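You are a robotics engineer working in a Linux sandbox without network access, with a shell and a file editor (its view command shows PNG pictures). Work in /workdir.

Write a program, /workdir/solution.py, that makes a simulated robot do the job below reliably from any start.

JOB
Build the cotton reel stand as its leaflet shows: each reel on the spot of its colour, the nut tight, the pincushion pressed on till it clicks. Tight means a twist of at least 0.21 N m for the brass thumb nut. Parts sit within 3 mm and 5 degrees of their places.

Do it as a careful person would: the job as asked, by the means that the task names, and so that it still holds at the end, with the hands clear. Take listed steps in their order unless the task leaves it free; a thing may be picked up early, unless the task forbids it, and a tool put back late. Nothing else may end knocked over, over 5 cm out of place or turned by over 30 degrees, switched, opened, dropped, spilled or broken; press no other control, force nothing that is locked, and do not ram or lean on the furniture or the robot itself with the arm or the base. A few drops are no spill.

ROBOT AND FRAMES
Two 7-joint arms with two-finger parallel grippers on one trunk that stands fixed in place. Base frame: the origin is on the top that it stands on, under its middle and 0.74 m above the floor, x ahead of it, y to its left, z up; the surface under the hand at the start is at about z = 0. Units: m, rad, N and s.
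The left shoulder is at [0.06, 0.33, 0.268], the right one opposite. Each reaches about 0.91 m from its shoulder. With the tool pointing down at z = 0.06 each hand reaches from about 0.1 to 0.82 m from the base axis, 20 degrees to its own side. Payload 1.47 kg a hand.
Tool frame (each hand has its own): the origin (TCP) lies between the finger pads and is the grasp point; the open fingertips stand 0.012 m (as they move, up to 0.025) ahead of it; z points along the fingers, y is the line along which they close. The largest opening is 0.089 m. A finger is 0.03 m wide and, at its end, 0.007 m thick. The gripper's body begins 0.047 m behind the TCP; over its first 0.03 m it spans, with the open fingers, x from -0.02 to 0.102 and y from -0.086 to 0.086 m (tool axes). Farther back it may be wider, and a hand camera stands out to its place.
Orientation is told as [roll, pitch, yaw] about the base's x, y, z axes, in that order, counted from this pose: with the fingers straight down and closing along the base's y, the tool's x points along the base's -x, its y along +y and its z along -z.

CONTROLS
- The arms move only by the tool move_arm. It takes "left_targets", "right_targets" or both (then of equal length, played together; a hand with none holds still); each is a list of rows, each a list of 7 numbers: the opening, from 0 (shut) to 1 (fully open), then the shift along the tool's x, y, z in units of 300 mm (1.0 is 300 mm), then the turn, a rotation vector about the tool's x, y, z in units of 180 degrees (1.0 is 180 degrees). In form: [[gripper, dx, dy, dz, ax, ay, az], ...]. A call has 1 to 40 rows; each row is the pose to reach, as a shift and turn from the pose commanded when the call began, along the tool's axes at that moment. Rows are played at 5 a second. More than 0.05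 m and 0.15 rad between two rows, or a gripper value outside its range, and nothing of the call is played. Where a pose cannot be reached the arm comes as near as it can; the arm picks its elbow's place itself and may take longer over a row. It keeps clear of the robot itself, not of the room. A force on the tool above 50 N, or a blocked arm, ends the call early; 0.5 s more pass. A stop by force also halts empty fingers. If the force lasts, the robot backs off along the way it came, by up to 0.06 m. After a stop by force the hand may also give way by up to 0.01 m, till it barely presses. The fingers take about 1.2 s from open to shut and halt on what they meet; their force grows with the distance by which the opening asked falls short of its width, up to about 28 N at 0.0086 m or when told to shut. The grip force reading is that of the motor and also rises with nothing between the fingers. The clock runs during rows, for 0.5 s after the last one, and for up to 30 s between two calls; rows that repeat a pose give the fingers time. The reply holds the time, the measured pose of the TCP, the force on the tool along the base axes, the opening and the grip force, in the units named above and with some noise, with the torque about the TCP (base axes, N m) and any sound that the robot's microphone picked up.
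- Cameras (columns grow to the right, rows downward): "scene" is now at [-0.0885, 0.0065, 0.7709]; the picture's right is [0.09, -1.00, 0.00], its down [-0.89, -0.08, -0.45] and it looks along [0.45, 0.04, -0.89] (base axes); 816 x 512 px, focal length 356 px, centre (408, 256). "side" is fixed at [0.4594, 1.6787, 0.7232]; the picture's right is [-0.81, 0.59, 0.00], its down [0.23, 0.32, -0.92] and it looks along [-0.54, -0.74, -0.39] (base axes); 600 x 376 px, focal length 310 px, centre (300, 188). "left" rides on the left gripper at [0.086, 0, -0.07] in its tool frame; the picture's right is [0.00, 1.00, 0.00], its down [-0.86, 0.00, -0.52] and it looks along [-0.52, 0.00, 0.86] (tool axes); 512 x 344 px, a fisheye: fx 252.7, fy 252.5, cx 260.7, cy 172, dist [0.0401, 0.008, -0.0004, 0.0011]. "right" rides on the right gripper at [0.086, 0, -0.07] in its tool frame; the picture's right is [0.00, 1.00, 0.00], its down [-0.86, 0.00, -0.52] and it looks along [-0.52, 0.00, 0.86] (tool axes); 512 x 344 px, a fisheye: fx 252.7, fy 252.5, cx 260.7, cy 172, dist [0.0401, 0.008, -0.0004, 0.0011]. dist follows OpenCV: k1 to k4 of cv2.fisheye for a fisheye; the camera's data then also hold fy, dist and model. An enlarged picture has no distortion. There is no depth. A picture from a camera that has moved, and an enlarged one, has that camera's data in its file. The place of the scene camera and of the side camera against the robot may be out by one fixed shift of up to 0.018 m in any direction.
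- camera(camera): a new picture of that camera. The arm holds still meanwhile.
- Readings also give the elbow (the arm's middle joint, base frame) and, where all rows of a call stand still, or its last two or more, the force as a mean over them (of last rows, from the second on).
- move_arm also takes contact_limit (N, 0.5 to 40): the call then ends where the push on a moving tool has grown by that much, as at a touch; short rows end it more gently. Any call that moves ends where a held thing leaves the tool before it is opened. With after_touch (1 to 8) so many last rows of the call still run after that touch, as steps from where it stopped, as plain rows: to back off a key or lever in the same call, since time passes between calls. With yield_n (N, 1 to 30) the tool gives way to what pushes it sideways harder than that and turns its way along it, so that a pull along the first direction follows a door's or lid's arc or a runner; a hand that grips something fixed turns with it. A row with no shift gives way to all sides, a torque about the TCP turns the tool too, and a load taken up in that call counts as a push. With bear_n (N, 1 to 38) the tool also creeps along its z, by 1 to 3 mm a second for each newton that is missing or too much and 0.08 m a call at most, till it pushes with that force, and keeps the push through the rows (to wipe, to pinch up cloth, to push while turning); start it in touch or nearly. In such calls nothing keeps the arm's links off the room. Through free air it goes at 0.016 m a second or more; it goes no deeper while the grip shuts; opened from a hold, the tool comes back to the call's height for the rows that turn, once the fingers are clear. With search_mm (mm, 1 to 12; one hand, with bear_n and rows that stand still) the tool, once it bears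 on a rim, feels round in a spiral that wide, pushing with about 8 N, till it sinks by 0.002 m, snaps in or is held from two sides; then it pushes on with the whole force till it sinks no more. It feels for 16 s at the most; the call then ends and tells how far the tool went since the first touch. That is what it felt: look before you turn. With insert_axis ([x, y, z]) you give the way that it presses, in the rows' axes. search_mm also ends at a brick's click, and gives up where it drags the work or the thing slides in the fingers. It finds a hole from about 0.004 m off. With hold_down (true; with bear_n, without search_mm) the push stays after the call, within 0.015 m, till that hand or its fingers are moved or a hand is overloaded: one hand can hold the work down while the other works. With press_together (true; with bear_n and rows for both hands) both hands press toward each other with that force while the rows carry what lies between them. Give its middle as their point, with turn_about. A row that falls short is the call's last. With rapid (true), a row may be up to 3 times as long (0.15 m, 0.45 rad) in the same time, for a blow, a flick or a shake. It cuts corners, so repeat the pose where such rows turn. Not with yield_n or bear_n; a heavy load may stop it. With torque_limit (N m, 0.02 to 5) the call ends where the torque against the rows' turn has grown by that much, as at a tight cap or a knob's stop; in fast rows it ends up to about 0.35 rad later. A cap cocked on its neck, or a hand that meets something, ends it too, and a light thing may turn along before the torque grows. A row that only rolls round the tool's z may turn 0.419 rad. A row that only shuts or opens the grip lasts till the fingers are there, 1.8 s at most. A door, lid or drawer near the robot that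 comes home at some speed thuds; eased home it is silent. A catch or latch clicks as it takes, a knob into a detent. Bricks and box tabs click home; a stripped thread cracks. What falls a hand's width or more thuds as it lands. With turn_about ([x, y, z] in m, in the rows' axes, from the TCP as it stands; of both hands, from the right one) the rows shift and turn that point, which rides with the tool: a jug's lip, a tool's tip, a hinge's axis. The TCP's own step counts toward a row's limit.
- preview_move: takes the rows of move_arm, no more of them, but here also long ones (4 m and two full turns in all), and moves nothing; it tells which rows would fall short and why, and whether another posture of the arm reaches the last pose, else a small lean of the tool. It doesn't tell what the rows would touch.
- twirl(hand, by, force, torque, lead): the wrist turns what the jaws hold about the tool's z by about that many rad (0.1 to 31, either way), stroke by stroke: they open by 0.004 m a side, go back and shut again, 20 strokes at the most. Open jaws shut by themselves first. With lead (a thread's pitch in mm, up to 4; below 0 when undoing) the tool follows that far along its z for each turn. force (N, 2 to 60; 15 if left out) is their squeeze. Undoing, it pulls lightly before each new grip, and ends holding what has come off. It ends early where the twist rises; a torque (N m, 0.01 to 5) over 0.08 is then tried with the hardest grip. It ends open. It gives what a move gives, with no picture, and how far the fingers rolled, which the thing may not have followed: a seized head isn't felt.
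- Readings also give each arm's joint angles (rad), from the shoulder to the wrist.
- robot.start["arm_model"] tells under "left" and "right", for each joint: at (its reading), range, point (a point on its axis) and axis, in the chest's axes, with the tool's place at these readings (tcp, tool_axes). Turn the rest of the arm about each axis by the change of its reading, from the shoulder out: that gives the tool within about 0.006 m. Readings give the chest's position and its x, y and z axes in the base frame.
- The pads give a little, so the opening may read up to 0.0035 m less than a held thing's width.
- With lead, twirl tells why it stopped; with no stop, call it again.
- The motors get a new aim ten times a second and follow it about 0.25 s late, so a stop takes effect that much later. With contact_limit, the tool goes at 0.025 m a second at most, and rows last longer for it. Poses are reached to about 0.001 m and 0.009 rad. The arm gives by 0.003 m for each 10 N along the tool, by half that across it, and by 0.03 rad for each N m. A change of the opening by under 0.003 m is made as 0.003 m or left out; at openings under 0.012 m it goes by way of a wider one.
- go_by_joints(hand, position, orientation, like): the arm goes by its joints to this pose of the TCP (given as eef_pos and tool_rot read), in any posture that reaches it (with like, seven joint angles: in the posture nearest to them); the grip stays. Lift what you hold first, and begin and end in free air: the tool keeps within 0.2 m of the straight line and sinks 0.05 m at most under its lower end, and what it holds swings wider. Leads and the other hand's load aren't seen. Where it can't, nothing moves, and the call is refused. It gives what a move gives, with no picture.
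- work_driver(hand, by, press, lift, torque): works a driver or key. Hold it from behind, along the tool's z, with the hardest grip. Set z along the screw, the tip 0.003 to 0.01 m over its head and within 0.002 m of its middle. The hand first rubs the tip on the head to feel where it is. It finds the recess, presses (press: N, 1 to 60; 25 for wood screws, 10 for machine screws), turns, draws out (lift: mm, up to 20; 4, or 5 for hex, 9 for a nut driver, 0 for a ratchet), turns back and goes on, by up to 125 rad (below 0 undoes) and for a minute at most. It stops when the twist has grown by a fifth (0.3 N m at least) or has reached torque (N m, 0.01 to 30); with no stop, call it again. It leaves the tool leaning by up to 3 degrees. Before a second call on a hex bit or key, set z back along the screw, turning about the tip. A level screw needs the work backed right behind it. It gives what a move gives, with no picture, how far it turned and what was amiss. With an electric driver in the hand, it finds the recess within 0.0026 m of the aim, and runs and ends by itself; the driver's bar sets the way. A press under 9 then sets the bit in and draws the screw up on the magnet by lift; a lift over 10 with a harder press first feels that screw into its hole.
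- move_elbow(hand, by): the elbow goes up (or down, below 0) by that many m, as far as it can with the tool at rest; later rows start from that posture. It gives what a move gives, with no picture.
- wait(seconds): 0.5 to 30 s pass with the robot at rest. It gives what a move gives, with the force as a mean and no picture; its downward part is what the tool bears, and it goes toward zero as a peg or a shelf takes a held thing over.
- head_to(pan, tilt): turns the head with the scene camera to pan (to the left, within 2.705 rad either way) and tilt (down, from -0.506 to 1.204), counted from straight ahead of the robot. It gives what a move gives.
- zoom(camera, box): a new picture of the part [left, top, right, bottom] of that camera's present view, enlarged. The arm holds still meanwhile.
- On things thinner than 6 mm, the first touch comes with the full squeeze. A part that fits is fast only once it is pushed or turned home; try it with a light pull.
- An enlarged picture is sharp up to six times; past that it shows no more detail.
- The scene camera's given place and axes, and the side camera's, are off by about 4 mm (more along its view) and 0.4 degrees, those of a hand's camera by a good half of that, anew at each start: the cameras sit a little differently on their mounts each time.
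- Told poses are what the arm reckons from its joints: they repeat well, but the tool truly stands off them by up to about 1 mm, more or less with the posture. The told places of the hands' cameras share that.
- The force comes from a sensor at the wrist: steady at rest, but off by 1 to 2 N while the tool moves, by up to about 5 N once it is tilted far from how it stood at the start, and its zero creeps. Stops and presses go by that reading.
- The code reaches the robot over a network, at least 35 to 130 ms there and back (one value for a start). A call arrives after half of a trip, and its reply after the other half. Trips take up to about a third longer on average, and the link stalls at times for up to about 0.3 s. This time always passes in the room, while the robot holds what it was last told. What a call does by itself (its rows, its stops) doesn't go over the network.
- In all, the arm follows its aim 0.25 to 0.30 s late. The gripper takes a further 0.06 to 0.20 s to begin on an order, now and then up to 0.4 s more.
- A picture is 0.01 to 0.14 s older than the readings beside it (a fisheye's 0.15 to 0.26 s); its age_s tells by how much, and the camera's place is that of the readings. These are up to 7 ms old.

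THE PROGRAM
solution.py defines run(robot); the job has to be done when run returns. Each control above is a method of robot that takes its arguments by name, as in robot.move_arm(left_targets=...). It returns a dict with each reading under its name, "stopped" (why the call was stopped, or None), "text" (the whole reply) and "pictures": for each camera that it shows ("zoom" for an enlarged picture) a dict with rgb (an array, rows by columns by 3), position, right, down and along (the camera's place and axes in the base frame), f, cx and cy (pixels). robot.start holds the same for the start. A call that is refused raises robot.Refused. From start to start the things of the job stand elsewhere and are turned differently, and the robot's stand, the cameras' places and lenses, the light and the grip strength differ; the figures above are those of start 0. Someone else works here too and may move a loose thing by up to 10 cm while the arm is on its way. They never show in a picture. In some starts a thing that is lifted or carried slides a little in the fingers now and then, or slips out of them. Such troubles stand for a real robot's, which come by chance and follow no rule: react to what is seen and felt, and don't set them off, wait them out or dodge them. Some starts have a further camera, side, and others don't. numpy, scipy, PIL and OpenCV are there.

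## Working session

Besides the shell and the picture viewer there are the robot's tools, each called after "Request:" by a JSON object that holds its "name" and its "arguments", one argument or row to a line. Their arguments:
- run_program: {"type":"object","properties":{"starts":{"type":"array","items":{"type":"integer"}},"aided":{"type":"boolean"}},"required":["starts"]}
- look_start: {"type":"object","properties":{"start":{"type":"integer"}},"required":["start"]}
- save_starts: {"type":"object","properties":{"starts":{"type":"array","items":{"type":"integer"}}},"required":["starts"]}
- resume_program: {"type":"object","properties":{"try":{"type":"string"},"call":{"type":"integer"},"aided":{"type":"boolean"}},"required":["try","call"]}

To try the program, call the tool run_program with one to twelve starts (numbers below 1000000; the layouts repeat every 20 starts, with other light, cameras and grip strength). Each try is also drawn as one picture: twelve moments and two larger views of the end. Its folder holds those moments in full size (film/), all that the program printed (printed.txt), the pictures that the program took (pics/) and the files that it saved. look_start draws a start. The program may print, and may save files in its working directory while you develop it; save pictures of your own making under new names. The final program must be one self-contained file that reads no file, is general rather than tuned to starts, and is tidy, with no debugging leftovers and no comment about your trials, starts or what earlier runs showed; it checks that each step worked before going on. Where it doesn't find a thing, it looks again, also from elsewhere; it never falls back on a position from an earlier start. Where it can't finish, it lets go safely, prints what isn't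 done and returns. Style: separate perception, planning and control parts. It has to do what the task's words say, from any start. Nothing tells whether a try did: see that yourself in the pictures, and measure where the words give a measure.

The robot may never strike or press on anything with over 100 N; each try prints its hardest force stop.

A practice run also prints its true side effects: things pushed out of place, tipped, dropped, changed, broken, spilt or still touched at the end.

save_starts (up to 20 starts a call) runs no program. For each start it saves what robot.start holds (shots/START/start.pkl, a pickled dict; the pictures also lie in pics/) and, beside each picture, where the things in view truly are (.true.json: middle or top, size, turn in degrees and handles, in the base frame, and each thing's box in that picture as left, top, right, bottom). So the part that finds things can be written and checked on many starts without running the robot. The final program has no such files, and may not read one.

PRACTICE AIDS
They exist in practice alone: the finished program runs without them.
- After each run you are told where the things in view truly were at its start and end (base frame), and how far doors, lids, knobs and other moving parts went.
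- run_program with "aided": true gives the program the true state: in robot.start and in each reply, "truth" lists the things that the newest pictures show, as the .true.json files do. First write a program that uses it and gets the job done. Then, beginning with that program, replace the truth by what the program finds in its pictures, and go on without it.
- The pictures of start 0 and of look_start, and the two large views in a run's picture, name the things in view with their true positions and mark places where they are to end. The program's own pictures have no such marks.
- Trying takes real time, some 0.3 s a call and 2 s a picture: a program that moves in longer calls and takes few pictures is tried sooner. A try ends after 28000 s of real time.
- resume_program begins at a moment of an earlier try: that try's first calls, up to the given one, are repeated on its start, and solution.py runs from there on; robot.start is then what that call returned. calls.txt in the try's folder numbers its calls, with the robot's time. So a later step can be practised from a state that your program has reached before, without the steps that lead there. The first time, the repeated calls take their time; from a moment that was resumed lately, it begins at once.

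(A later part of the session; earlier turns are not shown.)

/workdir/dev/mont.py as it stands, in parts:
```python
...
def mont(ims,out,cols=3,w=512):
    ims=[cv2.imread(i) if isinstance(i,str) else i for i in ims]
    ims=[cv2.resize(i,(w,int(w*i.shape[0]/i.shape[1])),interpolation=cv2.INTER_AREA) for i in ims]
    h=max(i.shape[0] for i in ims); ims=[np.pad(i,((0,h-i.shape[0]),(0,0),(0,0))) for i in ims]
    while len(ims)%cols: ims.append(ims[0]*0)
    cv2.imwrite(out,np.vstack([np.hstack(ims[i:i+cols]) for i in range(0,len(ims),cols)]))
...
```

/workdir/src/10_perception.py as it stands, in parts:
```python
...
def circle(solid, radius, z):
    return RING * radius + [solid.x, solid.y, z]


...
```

```bash
cd /workdir; ls; cat build.sh; ls dev src runs; cat src/00_head.py
```

```text
__pycache__
build.sh
dev
pics
runs
shots
solution.py
src
start0
#!/bin/bash
cd /workdir; cat src/*.py > dev/lib.py; cat src/*.py "$@" > solution.py; python3 -m py_compile solution.py; wc -l solution.py; date
dev:
base.py
e1.py
e2.py
e3.py
e4.py
e5.py
e6.py
fixL.npy
g1.py
g2.py
g3.py
g4.py
lib.py
mont.py
show.py
t_room.py
vis0.py

runs:
002_start0
003_start0
004_start0
005_start0
006_start0
007_start0
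008_start0
009_start0

src:
00_head.py
10_perception.py
"""Builds the cotton reel stand in the order of its leaflet.

The column goes on the rod, the six large reels on their spots, then the upper tier, the three
small reels, the thumb nut and the pincushion. The file has five parts: the kit's description,
perception, planning, control, and the job that ties them together. Units are m, rad and N.
"""
import itertools
from dataclasses import dataclass, field, replace
from typing import NamedTuple

import cv2
import numpy as np
from scipy.optimize import least_squares
from scipy.spatial.transform import Rotation

# ======================================================================================
# The kit and the hand
# ======================================================================================

UP = np.array([0.0, 0.0, 1.0])


def turn(vector):
    """The rotation matrix of a rotation vector."""
    return cv2.Rodrigues(np.asarray(vector, float))[0]


def rotation_vector(matrix):
    return Rotation.from_matrix(matrix).as_rotvec()


def wrap(angle):
    return (angle + np.pi) % (2 * np.pi) - np.pi


def heading(angle):
    """The level unit vector at this angle from the base's x."""
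    return np.array([np.cos(angle), np.sin(angle), 0.0])


class Solid(NamedTuple):
    """A cone frustum, or a flat disc, parallel to the axis of its part."""
    material: str
    r0: float
    z0: float
    r1: float
    z1: float
    x: float = 0.0
    y: float = 0.0


@dataclass(frozen=True)
class Shape:
    """A part, with its origin in the middle of its foot and z along its bore."""
    name: str
    solids: tuple
    radius: float
    height: float
    grip_width: float = 0.0
    grip_height: float = 0.0                    # where the finger pads take it
    reversible: bool = True                     # both ends are alike
    pins: tuple = ()                            # (colour, x, y) of each spot with its pin


@dataclass(frozen=True)
class Body:
    """A part at a place."""
    shape: Shape
    origin: np.ndarray
    axes: np.ndarray = field(default_factory=lambda: np.eye(3))

    def point(self, local):
        return self.origin + np.asarray(local) @ self.axes.T

    @property
    def middle(self):
        return self.point(UP * self.shape.height / 2)

    @property
    def yaw(self):
        return np.arctan2(self.axes[1, 0], self.axes[0, 0])

    @property
    def upright(self):
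        return self.axes[2, 2] > 0.95

    def pin(self, colour):
        """The foot of the pin on the spot of this colour."""
        return next(self.point([x, y, z]) for name, x, y, z in self.shape.pins if name == colour)


def _disc(material, radius, z, x=0.0, y=0.0):
    return Solid(material, radius, z, radius, z, x, y)


def _turned(material, *profile):
    return tuple(Solid(material, *a, *b) for a, b in zip(profile, profile[1:]))


def _reel(name, colour, radius, height, label):
    flange, thread = 0.0035, radius - 0.0012
    solids = (_turned("wood", (radius, 0.0005), (radius, flange))
              + _turned(colour, (thread, flange), (thread, height - flange))
              + _turned("wood", (radius, height - flange), (radius, height - 0.0005))
              + (_disc(colour, label, height), _disc("wood", 0.0048, height),
                 _disc("bore", 0.0038, height)))
    return Shape(name, solids, radius, height, 2 * radius, height - 0.021)


def _spots(colours, first, ring, radius, z, tip):
    """Coloured spots in a ring, each with a pin: their solids and their places."""
    angles = first + 2 * np.pi * np.arange(len(colours)) / len(colours)
    pins = tuple((c, ring * np.cos(a), ring * np.sin(a), z) for c, a in zip(colours, angles))
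    solids = tuple(_disc(c, radius, z, x, y) for c, x, y, _ in pins)
    return solids + tuple(Solid("steel", 0.003, z, 0.003, tip, x, y) for _, x, y, _ in pins), pins


LARGE_COLOURS = ("red", "orange", "yellow", "green", "blue", "purple")
SMALL_COLOURS = ("white", "black", "pink")
BASE_TOP, BASE_PIN_TIP, ROD_TIP = 0.026, 0.060, 0.179
TIER_TOP, TIER_PIN_TIP = 0.008, 0.030
THREAD_PITCH_MM = 1.25
CUSHION_SOCKET = 0.010

_base_spots, _base_pins = _spots(LARGE_COLOURS, 0.0, 0.064, 0.0192, BASE_TOP, BASE_PIN_TIP)
_tier_spots, _tier_pins = _spots(SMALL_COLOURS, np.pi / 6, 0.0372, 0.0155, TIER_TOP, TIER_PIN_TIP)

BASE = Shape("base", _turned("wood", (0.088, 0.003), (0.088, 0.021), (0.084, BASE_TOP))
             + _base_spots + _turned("steel", (0.004, BASE_TOP), (0.004, ROD_TIP)),
             0.088, BASE_TOP, reversible=False, pins=_base_pins)
COLUMN = Shape("column", _turned("wood", (0.013, 0.001), (0.013, 0.079))
               + (_disc("bore", 0.0045, 0.08),), 0.013, 0.08, 0.026, 0.057)
TIER = Shape("upper tier", _turned("wood", (0.054, 0.0005), (0.054, 0.0075)) + _tier_spots
             + _turned("wood", (0.0115, TIER_TOP), (0.0115, 0.044))
             + (_disc("bore", 0.0045, 0.044),), 0.054, 0.044, 0.023, 0.030, False, _tier_pins)
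NUT = Shape("thumb nut", _turned("brass", (0.0148, 0.0), (0.0148, 0.014))
            + (_disc("thread", 0.0043, 0.014),), 0.015, 0.014, 0.030, 0.014)
CUSHION = Shape("pincushion", _turned("wood", (0.020, 0.0), (0.020, 0.013))
                + _turned("velvet", (0.021, 0.014), (0.024, 0.022), (0.0215, 0.031), (0.012, 0.038)),
                0.024, 0.038, 0.048, 0.016, False)
LARGE_REELS = {c: _reel(f"{c} reel", c, 0.016, 0.045, 0.0128) for c in LARGE_COLOURS}
SMALL_REELS = {c: _reel(f"small {c} reel", c, 0.013, 0.032, 0.0099) for c in SMALL_COLOURS}
LOOSE_PARTS = (COLUMN, *LARGE_REELS.values(), TIER, *SMALL_REELS.values(), NUT, CUSHION)

LEAFLET_WIDTH, LEAFLET_HEIGHT, LEAFLET_LEAN = 0.425, 0.265, 0.155

TOOL_DOWN = np.diag([-1.0, 1.0, -1.0])
FULL_OPENING = 0.0888
FINGER_TIP = 0.0235                             # ahead of the TCP
PAD = np.array([0.0, 0.0, 0.012])               # the point of the pads that is put on a part
CAMERA_PLACE = np.array([0.0857, 0.0, -0.070])
CAMERA_AXES = turn([0.0, -0.5437, 0.0]) @ turn(UP * np.pi / 2)


def finger_boxes(opening):
    """Fingers and their links as (low corner, high corner) in the tool's frame."""
    half = opening / 2
    one = (((-0.015, half, 0.005), (0.015, half + 0.007, FINGER_TIP)),
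           ((-0.016, half, -0.016), (0.016, half + 0.015, 0.005)),
           ((-0.015, half - 0.002, -0.047), (0.015, half + 0.022, -0.016)),
           ((-0.007, half + 0.015, -0.075), (0.007, min(half + 0.051, 0.087), -0.032)))
    other = tuple(((x0, -y1, z0), (x1, -y0, z1)) for (x0, y0, z0), (x1, y1, z1) in one)
    return one + other


HAND_BOXES = (((-0.025, -0.052, -0.085), (0.025, 0.052, -0.047)),       # housing
              ((-0.032, -0.050, -0.120), (0.032, 0.050, -0.085)),
              ((-0.038, -0.046, -0.150), (0.038, 0.046, -0.120)),
              ((-0.057, -0.017, -0.126), (-0.030, 0.017, -0.080)),      # block on its back
              ((0.035, -0.006, -0.130), (0.080, 0.006, -0.090)),        # camera stalk
              ((0.074, -0.018, -0.102), (0.110, 0.018, -0.064)))        # camera
```

```bash
cd /workdir; cat src/10_perception.py
```

```text
# ======================================================================================
# Perception
# ======================================================================================

# Each paint's usual colour; only its chromaticity is used.
PAINTS = {
    "wood": (200, 140, 82), "red": (190, 42, 36), "orange": (225, 110, 40),
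    "yellow": (205, 168, 34), "green": (62, 128, 56), "blue": (48, 84, 160),
    "purple": (118, 56, 134), "pink": (215, 125, 142), "white": (205, 196, 186),
    "brass": (112, 77, 14), "velvet": (165, 48, 46),
}
DARK_MATERIALS = ("black", "bore")
MATERIALS = ("unknown", "hidden", "steel", "thread", *DARK_MATERIALS, *PAINTS)
UNKNOWN, HIDDEN, STEEL, THREAD = range(4)


def chromaticity(rgb):
    """Two colour coordinates that do not change with brightness."""
    rgb = np.asarray(rgb, np.float32) + 2
    opponents = np.float32([[0.707, 0.408], [-0.707, 0.408], [0.0, -0.816]])
    return rgb @ opponents / rgb.sum(-1, keepdims=True)


@dataclass(frozen=True)
class Camera:
    """A pinhole camera; its axes are the picture's right, its down and the line of sight."""
    position: np.ndarray
    axes: np.ndarray
    focal: float
    centre: np.ndarray
    size: tuple

    def project(self, points):
        local = (points - self.position) @ self.axes
        return local[..., :2] / np.maximum(local[..., 2:], 0.005) * self.focal + self.centre

    def on_level(self, pixel, height):
        """Where a pixel's ray meets the level plane at this height, or None."""
        ray = self.axes @ np.append((np.asarray(pixel) - self.centre) / self.focal, 1.0)
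        if ray[2] > -0.2:
            return None
        return self.position + ray * (height - self.position[2]) / ray[2]

    def inside(self, pixels, border=0.0):
        return np.all((pixels >= border) & (pixels <= np.subtract(self.size, 1 + border)), axis=-1)

    def pixel_size(self, point):
        return max((point - self.position) @ self.axes[:, 2], 0.005) / self.focal

    def corrected(self, error):
        """The camera after a shift and a turn, both given in its own axes."""
        return replace(self, position=self.position + self.axes @ error[:3],
                       axes=self.axes @ turn(error[3:]))

    def window(self, corner, size):
        return replace(self, centre=self.centre - corner, size=tuple(int(s) for s in size))

    def shrunk(self, factor):
        return replace(self, focal=self.focal / factor, centre=(self.centre + 0.5) / factor - 0.5,
                       size=(self.size[0] // factor, self.size[1] // factor))


class View:
    """A picture with its camera. A hand's view also knows where its own fingers are."""

    def __init__(self, picture, mount_error=np.zeros(6), opening=None):
        self.rgb = cv2.GaussianBlur(np.asarray(picture["rgb"], np.float32), (0, 0), 0.7)
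        axes = np.column_stack([picture["right"], picture["down"], picture["along"]])
        self.told = Camera(np.array(picture["position"], float), turn(rotation_vector(axes)),
                           picture["f"], np.array([picture["cx"], picture["cy"]]) - 0.5,
                           self.rgb.shape[1::-1])
        self.camera = self.told.corrected(mount_error)
        self.opening = opening
        self.tool_axes = self.told.axes @ CAMERA_AXES.T
        self.tool_origin = self.told.position - self.tool_axes @ CAMERA_PLACE
        self.log = np.log(self.rgb + 12)
        self.chroma = chromaticity(self.rgb)
        self._likeness = {}

    def likeness(self, material, factor=1):
        """For each pixel, from 0 to 1, how much it looks like the material."""
        if (material, factor) not in self._likeness:
            if factor == 1:
                result = self._compare(material)
            else:
                width, height = self.camera.shrunk(factor).size
                result = cv2.resize(self.likeness(material)[:height * factor, :width * factor],
                                    (width, height), interpolation=cv2.INTER_AREA)
            self._likeness[material, factor] = result.astype(np.float32)
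        return self._likeness[material, factor]

    def _compare(self, material):
        if material in DARK_MATERIALS:
            return np.clip((0.72 - self._relative_brightness()) / 0.25, 0, 1)
        paint = chromaticity(PAINTS[material])
        strength = np.linalg.norm(paint)
        along = paint / strength
        offset = self.chroma - paint
        spread = 0.045 + 0.11 * strength, 0.035 + 0.04 * strength
        distance = ((offset @ along / spread[0]) ** 2
                    + (offset @ np.float32([-along[1], along[0]]) / spread[1]) ** 2)
        result = 1 / (1 + (distance / 3) ** 2)
        if material == "white":
            result *= np.clip((self._relative_brightness() - 0.35) / 0.25, 0, 1)
        return result

    def _relative_brightness(self):
        """Brightness against the brightest nearby, which shadows change little."""
        brightness = self.rgb.max(-1)
        reach = 2 * int(0.045 * self.camera.focal / (1 if self.opening is not None else 5)) + 1
        smooth = cv2.blur(brightness, (3, 3))
        return brightness / (cv2.dilate(smooth, np.ones((reach, reach), np.uint8)) + 1)

    def finger_corners(self):
        boxes = finger_boxes(self.opening) if self.opening is not None else ()
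        return [self.tool_origin + np.array(list(itertools.product(*zip(*box)))) @ self.tool_axes.T
                for box in boxes]


def sample(image, pixels):
    grid = np.asarray(pixels, np.float32).reshape(-1, pixels.shape[-2], 2)
    values = cv2.remap(image, grid, None, cv2.INTER_LINEAR, borderMode=cv2.BORDER_REPLICATE)
    return values.reshape(pixels.shape[:-1] + image.shape[2:])


# ---- Drawing a part as a camera would see it -----------------------------------------

RING = np.array([heading(a) for a in np.arange(48) * np.pi / 24])


def circle(solid, radius, z):
    return RING * radius + [solid.x, solid.y, z]


def fill_hull(canvas, camera, points, value):
    pixels = np.clip(camera.project(points), -4000, 4000)
    cv2.fillConvexPoly(canvas, cv2.convexHull(np.int32(np.round(pixels * 16))), value, shift=4)


def draw(canvas, camera, body, material=None):
    """Paints the body's materials, or all of it in one material, from far to near."""
    eye = (camera.position - body.origin) @ body.axes[:, 2]
    facing = [s for s in body.shape.solids if s.z0 < s.z1 or eye > s.z1]
    for solid in sorted(facing, key=lambda s: -abs((s.z0 + s.z1) / 2 - eye)):
        rims = np.vstack([circle(solid, solid.r0, solid.z0), circle(solid, solid.r1, solid.z1)])
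        fill_hull(canvas, camera, body.point(rims), MATERIALS.index(material or solid.material))


def render(camera, body, in_front=(), fingers=()):
    """The material that each pixel should show."""
    canvas = np.zeros(camera.size[::-1], np.uint8)
    draw(canvas, camera, body)
    for other in in_front:
        draw(canvas, camera, other, "hidden")
    for corners in fingers:
        fill_hull(canvas, camera, corners, HIDDEN)
    return canvas


def frame_round(camera, body, border):
    """Corner and size of the box of pixels that holds the body."""
    rims = [circle(s, r, z)[::4] for s in body.shape.solids if s.material != "steel"
            for r, z in ((s.r0, s.z0), (s.r1, s.z1))]
    pixels = np.clip(camera.project(body.point(np.vstack(rims))), -1500, 2500)
    corner = np.floor(pixels.min(0) - border).astype(int)
    return corner, np.ceil(pixels.max(0) + border).astype(int) - corner


def cut(image, corner, size, outside=0.0):
    """A box of the image, filled up where it lies outside."""
    result = np.full((size[1], size[0]), outside, image.dtype)
    low, high = np.maximum(corner, 0), np.minimum(corner + size, image.shape[1::-1])
    if np.all(high > low):
        a, b = low - corner, high - corner
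        result[a[1]:b[1], a[0]:b[0]] = image[low[1]:high[1], low[0]:high[0]]
    return result


# ---- Finding a part by its colours ---------------------------------------------------

def resemblance(view, body, factor=1, reach=0, in_front=(), alone=True):
    """How well the picture shows the body, from 0 to 1, at each shift of up to reach pixels.

    Every material has to be where the body has it and, for a body that stands alone, not in
    the band round it.
    """
    camera = view.camera.shrunk(factor)
    band = max(2, round(0.3 * min(body.shape.radius, 0.03) / camera.pixel_size(body.middle)))
    corner, size = frame_round(camera, body, band + 1)
    nothing = np.zeros((2 * reach + 1, 2 * reach + 1), np.float32)
    if size.max() > 1200:
        return nothing
    labels = render(camera.window(corner, size), body, in_front,
                    view.finger_corners() if reach == 0 else ())

    def mean_over(mask, image):
        patch = cut(image, corner - reach, size + 2 * reach)
        if reach == 0:
            return patch[mask].mean(keepdims=True)[None]
        return cv2.matchTemplate(patch, mask.astype(np.float32), cv2.TM_CCORR) / mask.sum()

    shown = [m for m in np.unique(labels) if m > THREAD and (labels == m).sum() >= 6]
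    if not shown:
        return nothing
    weights = [0.4 if MATERIALS[m] == "bore" else 1.0 for m in shown]
    terms = [mean_over(labels == m, view.likeness(MATERIALS[m], factor)) for m in shown]
    own = ((labels > HIDDEN) & (labels != STEEL)).astype(np.uint8)
    grown = [cv2.dilate(own, cv2.getStructuringElement(cv2.MORPH_ELLIPSE, (2 * k + 1,) * 2))
             for k in (1, band + 1)]
    around = (grown[1] > grown[0]) & (labels == UNKNOWN)
    if alone and around.any():
        vivid = [MATERIALS[m] for m in shown if MATERIALS[m] not in ("white", *DARK_MATERIALS)]
        if body.shape.pins:
            vivid = ["wood"]
        spill = sum(mean_over(around, view.likeness(m, factor)) for m in vivid)
        terms.append(1 - 1.5 * spill)
        weights.append(1.5)
    logs = [w * np.log(np.clip(t, 0.02, 1)) for w, t in zip(weights, terms)]
    return np.exp(sum(logs) / sum(weights))


def candidates(view, shape, poses, count=3):
    """The likeliest places of a part. poses lists bodies that lie at x = y = 0."""
    middle_pixel = np.divide(view.camera.size, 2)
    level = poses[0].middle[2]
    ahead = view.camera.on_level(middle_pixel, level)
    pixel = view.camera.pixel_size(ahead) if ahead is not None else 0.001
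    factor = max(1, round(max(shape.radius / 16, 0.0011) / pixel))
    camera, reach = view.camera.shrunk(factor), 32
    found = []
    for cell in itertools.product(*(range(reach, s + reach, 2 * reach) for s in camera.size)):
        anchor = camera.on_level(cell, level)
        if anchor is None or np.linalg.norm(anchor - camera.position) > 1.5:
            continue
        for pose in poses:
            body = replace(pose, origin=pose.origin + anchor - pose.middle)
            scores = resemblance(view, body, factor, reach)
            _, score, _, peak = cv2.minMaxLoc(scores)
            middle = camera.on_level(np.add(cell, peak) - reach, level)
            if score > 0.25 and middle is not None:
                found.append((score, replace(body, origin=body.origin + middle - anchor)))
    best = []
    for _, body in sorted(found, key=lambda item: -item[0]):
        if all(np.linalg.norm(body.middle - other.middle) > shape.radius for other in best):
            best.append(body)
    return best[:count]


# ---- Measuring a part by its edges ---------------------------------------------------

class Edges(NamedTuple):
    """Points on a part's rims, with where the picture shows each of them."""
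    local: np.ndarray
    pixels: np.ndarray
    normals: np.ndarray
    weights: np.ndarray

    def misses(self, camera, body):
        return ((camera.project(body.point(self.local)) - self.pixels) * self.normals).sum(1)


def visible_rims(view, body, in_front):
    """The rim points at which the material changes: place, pixel, normal and both materials."""
    rims = {(s.x, s.y, r, z): circle(s, r, z) for s in body.shape.solids if s.material != "steel"
            for r, z in ((s.r0, s.z0), (s.r1, s.z1))}
    local = np.vstack(list(rims.values()))
    tangents = np.tile(np.cross(UP, RING), (len(rims), 1))
    camera = view.camera
    pixels = camera.project(body.point(local))
    normals = (camera.project(body.point(local + 1e-4 * tangents)) - pixels)[:, ::-1] * [1, -1]
    normals /= np.linalg.norm(normals, axis=1, keepdims=True) + 1e-12
    labels = render(camera, body, in_front, view.finger_corners())
    sides = []
    for step in (-1.6, 1.6):
        at = np.clip(np.round(pixels + step * normals).astype(int), 0, np.subtract(camera.size, 1))
        sides.append(labels[at[:, 1], at[:, 0]])
    before, after = sides
    keep = (before != after) & camera.inside(pixels, 4) & ~np.isin(sides, (HIDDEN, STEEL)).any(0)
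    if body.shape is BASE:                      # its rounded rim is less sharp than its spots
        keep &= (before != UNKNOWN) & (after != UNKNOWN)
    return local[keep], pixels[keep], normals[keep], before[keep], after[keep]


def measure_edges(view, body, reach, in_front=()):
    """Looks up to reach metres across each rim for a step between the expected materials."""
    local, pixels, normals, before, after = visible_rims(view, body, in_front)
    if len(local) < 12:
        return None
    span = int(np.clip(reach / view.camera.pixel_size(body.middle), 2, 60))
    offsets = np.arange(-span - 2.5, span + 2.6, 0.5)
    lines = pixels[:, None] + offsets[:, None] * normals[:, None]
    colours = sample(view.log, lines)
    step = colours[:, 6:-4] - colours[:, 4:-6]
    contrast = np.linalg.norm(step - 0.6 * step.mean(2, keepdims=True), axis=2)
    strength = np.sqrt(contrast)
    for materials, shifted in ((before, lines[:, :-10]), (after, lines[:, 10:])):
        for material in np.unique(materials[materials > THREAD]):
            rows = materials == material
            strength[rows] *= 0.2 + 0.8 * sample(view.likeness(MATERIALS[material]), shifted[rows])
    peaks = (contrast[:, 1:-1] >= contrast[:, :-2]) & (contrast[:, 1:-1] >= contrast[:, 2:])
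    strength = strength[:, 1:-1] * peaks
    rows, best = np.arange(len(local)), strength.argmax(1)
    a, b, c = (contrast[rows, best + k] for k in range(3))
    offset = offsets[best + 6] + 0.25 * np.clip((a - c) / np.minimum(a - 2 * b + c, -1e-6), -1, 1)
    weights = np.clip((strength[rows, best] - 0.08) / 0.15, 0, 1)
    return Edges(local, pixels + offset[:, None] * normals, normals, weights)


class Fit(NamedTuple):
    body: Body
    support: float                              # the share of its rims that the picture shows


def edge_support(view, body, edges):
    tolerance = max(1.2, 0.0005 / view.camera.pixel_size(body.middle))
    return float(np.mean(edges.weights * (abs(edges.misses(view.camera, body)) < tolerance)))


def fit_edges(view, place, spreads, reaches, in_front=()):
    """Fits place(values) -> body to the picture; spreads are the values' likely sizes."""
    spreads = np.asarray(spreads, float)
    values = np.zeros(len(spreads))
    for reach in reaches:
        body = place(values * spreads)
        edges = measure_edges(view, body, reach, in_front)
        if edges is None:
            return Fit(body, 0.0)

        def residuals(v):
            return np.append(edges.weights * edges.misses(view.camera, place(v * spreads)), v)

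        scale = max(0.5, 0.2 * reach / view.camera.pixel_size(body.middle))
        values = least_squares(residuals, values, loss="cauchy", f_scale=scale, max_nfev=15).x
    body = place(values * spreads)
    return Fit(body, edge_support(view, body, edges))


def fit_resting(view, body, in_front=(), reach=0.004, loose_height=False):
    """Measures a part that rests at a known height: its x, y and turn about the vertical."""
    def place(values):
        spin, pivot = turn(UP * values[2]), body.middle
        shift = [values[0], values[1], values[3] if loose_height else 0.0]
        return Body(body.shape, pivot + spin @ (body.origin - pivot) + shift, spin @ body.axes)

    turnable = bool(body.shape.pins) or not body.upright
    spreads = [0.02, 0.02, 0.5 if turnable else 0.0] + [0.005] * loose_height
    return fit_edges(view, place, spreads, (reach, reach * 0.6, 0.0012, 0.0008), in_front)


def standing_poses(shape, level=0.0):
    yaws = np.arange(24) * np.pi / 12 if shape.pins else (0.0,)
    return [Body(shape, UP * level, turn(UP * yaw)) for yaw in yaws]


class Sighting(NamedTuple):
    body: Body
    score: float


def sightings(view, shape, poses=None):
    """The places at which the picture seems to show the part, each with a score from 0 to 1."""
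    result = []
    for body in candidates(view, shape, poses or standing_poses(shape)):
        fit = fit_resting(view, body, reach=max(0.004, shape.radius / 7))
        colours = float(resemblance(view, fit.body)[0, 0])
        result.append(Sighting(fit.body, colours ** 0.7 * fit.support ** 0.3))
    return result


# ---- The room ------------------------------------------------------------------------

def edge_score(view, image, inner, outer, step):
    """For each row of point pairs, the share in which the image is higher at the inner point."""
    pixels = [view.camera.project(points) for points in (inner, outer)]
    seen = view.camera.inside(pixels[0]) & view.camera.inside(pixels[1])
    rise = sample(image, pixels[0]) - sample(image, pixels[1])
    return (np.clip(rise / step, -1, 1) * seen).mean(-1)


def blueness(view):
    return cv2.GaussianBlur(view.log[..., 2] - view.log[..., 0], (0, 0), 0.8)


def find_wall(view, outward, along):
    """How far off, in this direction, the blue table ends at a wall; None if it isn't seen."""
    distances = np.arange(0.45, 1.15, 0.004)
    line = distances[:, None, None] * outward + along
    scores = edge_score(view, blueness(view), line - 0.012 * outward, line + 0.012 * outward, 0.2)
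    scores = np.convolve(scores, np.ones(5) / 5, "same")
    strong = np.flatnonzero(scores > max(0.1, 0.45 * scores.max()))
    if not len(strong):
        return None
    last = strong[strong > strong[-1] - 8]
    return float(distances[last[scores[last].argmax()]])


def find_walls(view):
    """The x of the wall ahead and the y of the wall to the right."""
    x, y = np.eye(3)[:2]
    right = find_wall(view, -y, np.linspace(-0.05, 0.7, 100)[:, None] * x)
    if right is None:
        return None
    ahead = find_wall(view, x, (np.linspace(0.0, 1.3, 130)[:, None] - right) * y)
    return None if ahead is None else (ahead, -right)


def leaflet_points(across, up):
    """Points on a leaflet whose foot's middle is at the origin; up runs from 0 to 1."""
    across, up = np.broadcast_arrays(across, up)
    return np.stack([up * LEAFLET_LEAN, across, up * LEAFLET_HEIGHT], -1)


def find_leaflets(view):
    """The middle of the foot of each leaflet that leans on the table."""
    half, gap = LEAFLET_WIDTH / 2, 0.01
    across, up = np.linspace(-half + gap, half - gap, 16), np.linspace(0.05, 0.95, 12)
    inner, outer = (np.vstack([leaflet_points(across, d / 0.3), leaflet_points(across, 1 - d / 0.3),
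                               leaflet_points(half - d, up), leaflet_points(d - half, up)])
                    for d in (gap, -gap))
    feet = np.array([(x, y, 0.0) for x in np.arange(0.3, 0.7, 0.005)
                     for y in np.arange(-0.7, 1.1, 0.006)])
    red = cv2.dilate(view.log[..., 0], np.ones((2, 2), np.uint8))
    scores = edge_score(view, red, feet[:, None] + inner, feet[:, None] + outer, 0.2)
    result = []
    while scores.max() > 0.4:
        result.append(feet[scores.argmax()])
        scores[abs(feet[:, 1] - result[-1][1]) < LEAFLET_WIDTH] = 0
    return result
```

View /workdir/start0/pics/000_scene.png

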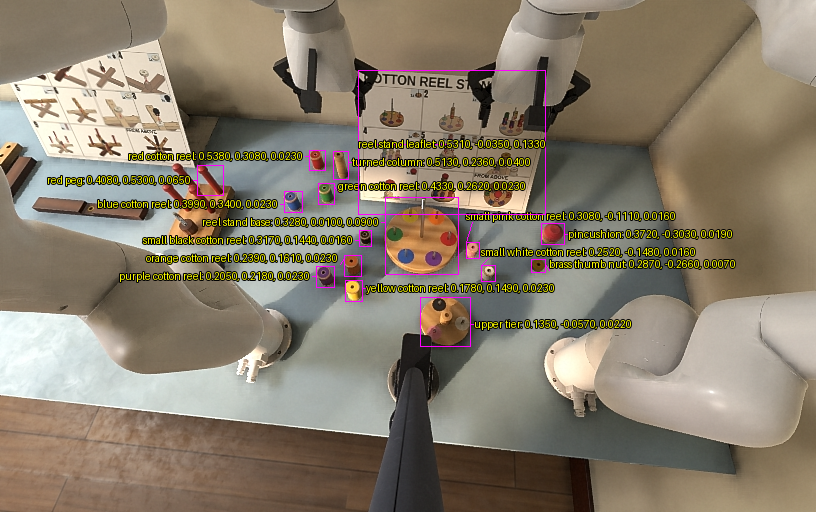

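```bash
cd /workdir; cat dev/base.py; cat dev/g4.py; cat dev/e2.py | head -80; cat dev/mont.py; cat dev/t_room.py
```

```text
import numpy as np, pickle, time
from scipy.spatial.transform import Rotation as Ro
np.set_printoptions(precision=4,suppress=True,linewidth=200)
R0=np.diag([-1.,1,-1])
def ori(yaw,pitch=0): return Ro.from_euler('z',yaw).as_matrix()@R0@Ro.from_euler('y',pitch).as_matrix()
class A:
    def __init__(s,robot):
        s.r=robot; s.last=robot.start; s.g={h:min(1,robot.start[h+'_opening']/0.0888) for h in('left','right')}; s.log=[]
    def pose(s,h):
        return np.array(s.last[h+'_eef_pos']),Ro.from_euler('xyz',s.last[h+'_tool_rot']).as_matrix()@R0
    def rows(s,h,p,R,g,step=0.04,rstep=0.14):
        p0,Rs=s.pose(h)
        d=Rs.T@(np.array(p)-p0); w=Ro.from_matrix(Rs.T@R).as_rotvec()
        n=max(1,int(np.ceil(max(np.linalg.norm(d)/step,np.linalg.norm(w)/rstep))))
        return [[g]+list(d*k/n/0.3)+list(w*k/n/np.pi) for k in range(1,n+1)]
    def go(s,h,p,R=None,g=None,step=0.04,hold=0,**kw):
        if g is not None: s.g[h]=g
        if R is None: R=s.pose(h)[1]
        rows=s.rows(h,p,R,s.g[h],step); rows+= [rows[-1]]*hold
        s.last=s.r.move_arm(**{h+'_targets':rows},**kw)
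        q,Q=s.pose(h)
        print(f"t={s.last['time_s']} go {h}",np.array(p),'err mm',((q-p)*1000).round(1),'mrad',(Ro.from_matrix(Q@R.T).as_rotvec()*1000).round(1),'F',s.last[h+'_force'],'T',s.last[h+'_ft_torque'],'op',s.last[h+'_opening'],s.last[h+'_finger_force'],s.extra())
        return s.last
    def extra(s):
        return [l for l in s.last['text'].split('\n') if not l.startswith(('left_','right_','chest','head','time_s','left joints','right joints'))]
    def grip(s,h,g):
        s.g[h]=g; s.last=s.r.move_arm(**{h+'_targets':[[g,0,0,0,0,0,0]]}); print('grip',g,s.last['time_s'],s.last[h+'_opening'],s.last[h+'_finger_force'],s.last[h+'_force'],s.extra())
    def pic(s,cam,box=None,tag=''):
        r=s.r.camera(camera=cam) if box is None else s.r.zoom(camera=cam,box=box)
        p=list(r['pictures'].values())[0]
        s.log.append((tag,cam,{k:v for k,v in s.last.items() if k not in('pictures',)},p)); return p
    def save(s): pickle.dump(s.log,open('log.pkl','wb'))
def truth(robot): return {t['name']:t for t in robot.start['truth']}
from vis0 import *
import re,json
st=pickle.load(open('../shots/0/start.pkl','rb')); v=View(st['pictures']['scene'])
print('corner',v.plane((650,145),0),'right near',v.plane((735,472),0),'far left',v.plane((220,118),0),'near left',v.plane((0,397),0))
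print('leaflet bottom',v.plane((361,199),0),v.plane((526,213),0),'top',v.plane((358.5,70),0.265),v.plane((545,76),0.265))
z=json.load(open('../runs/002_start0/pics/003_zoom.json')); z['rgb']=np.zeros((4,4,3)); w=View(z)
print('leaflet bottom',w.plane((105,445),0),w.plane((631,490),0),'top',w.plane((97,28),0.265),w.plane((738,72),0.265))
print('base spots',[v.plane(u,0.026) for u in ((449,239),(395,234))])
for zz in (0.2,0.27,0.3,0.35): print('trunk front',zz,v.plane((404,334),zz),v.plane((431,336),zz))
print('arm base',v.plane((545,365),0),v.plane((438,380),0),v.plane((388,380),0))
R0=np.diag([-1.,1,-1])
def fk(m,q):
    R=np.eye(3); t=np.array([0,0,0.268]); pts=[];axs=[]
    for a,p,d in zip(np.array(m['axis']),np.array(m['point']),q-np.array(m['at'])):
        a=a/np.linalg.norm(a); pts.append(R@p+t); axs.append(R@a); Q=Ro.from_rotvec(a*d).as_matrix(); t=t+R@(p-Q@p); R=R@Q
    return R@m['tcp']+t,R@np.array(m['tool_axes']).T,np.array(pts),np.array(axs)
for h in ('left','right'):
    p,R,pts,axs=fk(st['arm_model'][h],np.array([0,0,0,np.pi/2,0,np.pi/2,0])); print(h,p,R.T.ravel()); print(np.c_[pts,axs].round(4).tolist())
prev={h:np.array(st[h+'_joint angles']) for h in ('left','right')}
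out=[]
for l in open('../runs/004_start0/printed.txt'):
    m=re.search(r'go (\w+) .* q (\[.*?\])',l)
    if not m: continue
    h=m[1]; q1=np.array(eval(m[2])); q=prev[h].copy(); M=st['arm_model'][h]
    p0,Ra,_,_=fk(M,q); p1,Rb,_,_=fk(M,q1); w=Ro.from_matrix(Rb@Ra.T).as_rotvec()
    for k in range(1,41):
        for it in range(2):
            p,R,pts,axs=fk(M,q); J=np.vstack([np.cross(axs,p-pts).T,axs.T])
            e=np.r_[p0+(p1-p0)*k/40-p,Ro.from_matrix(Ro.from_rotvec(w*k/40).as_matrix()@Ra@R.T).as_rotvec()]
            q=q+np.linalg.pinv(J)@e
    out.append((round(abs(q1-prev[h]).max(),2),round(abs(q-q1).max(),2))); prev[h]=q1
print([(float(a),float(b)) for a,b in out])
p,R,pts,axs=fk(st['arm_model']['right'],np.array([0.808, -0.935, -0.466, 2.78, -0.384, 1.272, -2.492])); print(p,pts[2:5],axs[2:5])
def box_for(a,h,P,r):
    p,R=a.pose(h); c=p+R@[0.086,0,-0.07]
    ax=R@np.array([[0,1,0],[-0.8555,0,-0.5178],[-0.5178,0,0.8555]]).T
    v=ax.T@(np.array(P)-c); d=np.linalg.norm(v); th=np.arccos(v[2]/d); td=th*(1+0.0401*th**2+0.008*th**4)
    u=np.array([260.7,172])+252.7*td*v[:2]/np.linalg.norm(v[:2]); s=252.7*r/d
    return [int(max(0,u[0]-s)),int(max(0,u[1]-s)),int(min(512,u[0]+s)),int(min(344,u[1]+s))]
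def run(robot):
    a=A(robot); T=truth(robot); b=np.array(T['reel stand base']['centre'])
    a.go('right',[0.3,-0.45,0.33],ori(-0.6))
    # side views of the gripper
    a.go('left',[0.25,0.60,0.3],ori(np.radians(60)))
    for yaw,g in ((80,1),(80,0.45),(170,1),(170,0.45),(170,0.3)):
        a.go('left',[0.25,0.70,0.42],ori(np.radians(yaw)),g=g,hold=5)
        a.pic('side',[110,20,310,180],tag='grip')
    a.go('left',[0.3,0.3,0.3],ori(np.radians(80)),g=1)
    for h,n,zs,yaws in (('left','reel stand base',(0.21,),(0,100,200,290)),('left','green cotton reel',(0.12,0.07),(0,90)),('left','turned column',(0.15,0.10),(0,)),('left','small black cotton reel',(0.10,),(270,))):
        c=np.array(T[n]['centre'])
        for yaw in yaws:
            for z in zs:
                if z==zs[0]:
                    p,R=a.pose(h); a.go(h,[p[0],p[1],0.26])
                    y0=a.last[h+'_tool_rot'][2]%(2*np.pi); y0=y0 if y0<5.8 else 0
                    a.go(h,[c[0],c[1],0.26],ori((y0+np.radians(yaw))/2))
                    a.go(h,[c[0],c[1],0.26],ori(np.radians(yaw)))
                a.go(h,[c[0],c[1],z],ori(np.radians(yaw)),hold=2)
                a.pic(h,box_for(a,h,[c[0],c[1],0.04 if 'base' in n else c[2]],0.11 if 'base' in n else 0.045),tag=n)
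    p,R=a.pose('left'); a.go('left',[p[0],p[1],0.26]); a.go('left',[0.3,0.4,0.3])
    for h,n,zs,yaws in (('right','upper tier',(0.13,),(-90,-170)),('right','brass thumb nut',(0.07,),(-90,0)),('right','pincushion',(0.09,0.05),(0,-90))):
        c=np.array(T[n]['centre'])
        for yaw in yaws:
            for z in zs:
                if z==zs[0]:
                    p,R=a.pose(h); a.go(h,[p[0],p[1],0.2])
                    a.go(h,[c[0],c[1],0.2],ori(np.radians(yaw)))
                a.go(h,[c[0],c[1],z],ori(np.radians(yaw)),hold=2)
                a.pic(h,box_for(a,h,c,0.07 if 'tier' in n else 0.04),tag=n)
    a.save(); print('done'+' '*1500)
import sys,cv2,numpy as np
def mont(ims,out,cols=3,w=512):
    ims=[cv2.imread(i) if isinstance(i,str) else i for i in ims]
    ims=[cv2.resize(i,(w,int(w*i.shape[0]/i.shape[1])),interpolation=cv2.INTER_AREA) for i in ims]
    h=max(i.shape[0] for i in ims); ims=[np.pad(i,((0,h-i.shape[0]),(0,0),(0,0))) for i in ims]
    while len(ims)%cols: ims.append(ims[0]*0)
    cv2.imwrite(out,np.vstack([np.hstack(ims[i:i+cols]) for i in range(0,len(ims),cols)]))
if __name__=='__main__': mont(sys.argv[4:],sys.argv[1],int(sys.argv[2]),int(sys.argv[3]))
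from lib import *
import pickle,json,glob,sys,time
for s in sorted(int(p.split('/')[-1]) for p in glob.glob('../shots/*')):
    st=pickle.load(open(f'../shots/{s}/start.pkl','rb')); v=View(st['pictures']['scene'])
    T={t['name']:t for f in glob.glob(f'../shots/{s}/pics/*.true.json') for t in json.load(open(f))['things']}
    w=find_walls(v); L=find_leaflets(v); c=T.get('reel stand leaflet',{}).get('centre',[0,0])
    print(s,w and np.round(w,3),np.round(np.array(L)[:,:2],3).tolist() if L else None,'true',round(c[0]-.0965,3),c[1],T.get('red peg',{}).get('centre'))
```

```bash
cd /workdir/dev; cat > layouts.py <<'EOF'
import json,glob,numpy as np,pickle
def things(s):
    return {t['name']:t for f in sorted(glob.glob(f'/workdir/shots/{s}/pics/*.true.json')) for t in json.load(open(f))['things']}
if __name__=='__main__':
    import cv2
    from mont import mont
    ims=[]
    col={'red':(0,0,220),'orange':(0,140,255),'yellow':(0,220,220),'green':(0,160,0),'blue':(220,60,0),'purple':(160,0,160),'white':(255,255,255),'black':(0,0,0),'pink':(180,150,255)}
    for s in range(20):
        im=np.full((360,560,3),190,np.uint8); P=lambda x,y:(int(280-y*400),int(320-x*400))
        T=things(s)
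        for y in (-.33,.33): cv2.circle(im,P(.06,y),25,(90,90,90),-1); cv2.circle(im,P(.06,y),80,(120,120,120),1)
        cv2.circle(im,P(0,0),22,(60,60,60),-1)
        for n,t in T.items():
            c=t['centre']; k=next((v for kk,v in col.items() if kk in n.split()),(40,90,140))
            if 'leaflet' in n: cv2.rectangle(im,P(c[0]-.0965,c[1]-.21),P(c[0]+.06,c[1]+.21),(255,255,255),1); continue
            r=int(max(t['size'][:2])*200)
            cv2.circle(im,P(*c[:2]),r,k,-1 if 'reel' in n and 'base' not in n else 2)
            if 'cotton' not in n: cv2.putText(im,n.split()[-1][:3],P(*c[:2]),0,.45,(0,0,0),1)
        cv2.putText(im,str(s)+' n=%d'%len(T),(5,20),0,.6,(0,0,0),2); ims.append(im)
    mont(ims,'/tmp/lay.png',4,480)
    print(things(0)['upper tier'],things(0)['red peg'],things(0).keys())
EOF
python3 layouts.py
```

```text
{'name': 'upper tier', 'centre': [0.135, -0.057, 0.022], 'size': [0.108, 0.105, 0.044], 'yaw': -126.0, 'tilt': 0, 'foot_top_z': [0.0, 0.044], 'box': [152, 187, 173, 199]} {'name': 'red peg', 'centre': [0.408, 0.53, 0.065], 'size': [0.022, 0.022, 0.11], 'yaw': 90.0, 'tilt': 0, 'foot_top_z': [0.01, 0.12], 'box': [118, 237, 125, 260]} dict_keys(['reel stand base', 'red cotton reel', 'orange cotton reel', 'yellow cotton reel', 'green cotton reel', 'blue cotton reel', 'purple cotton reel', 'small white cotton reel', 'small black cotton reel', 'small pink cotton reel', 'turned column', 'upper tier', 'brass thumb nut', 'pincushion', 'reel stand leaflet', 'red peg'])
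```

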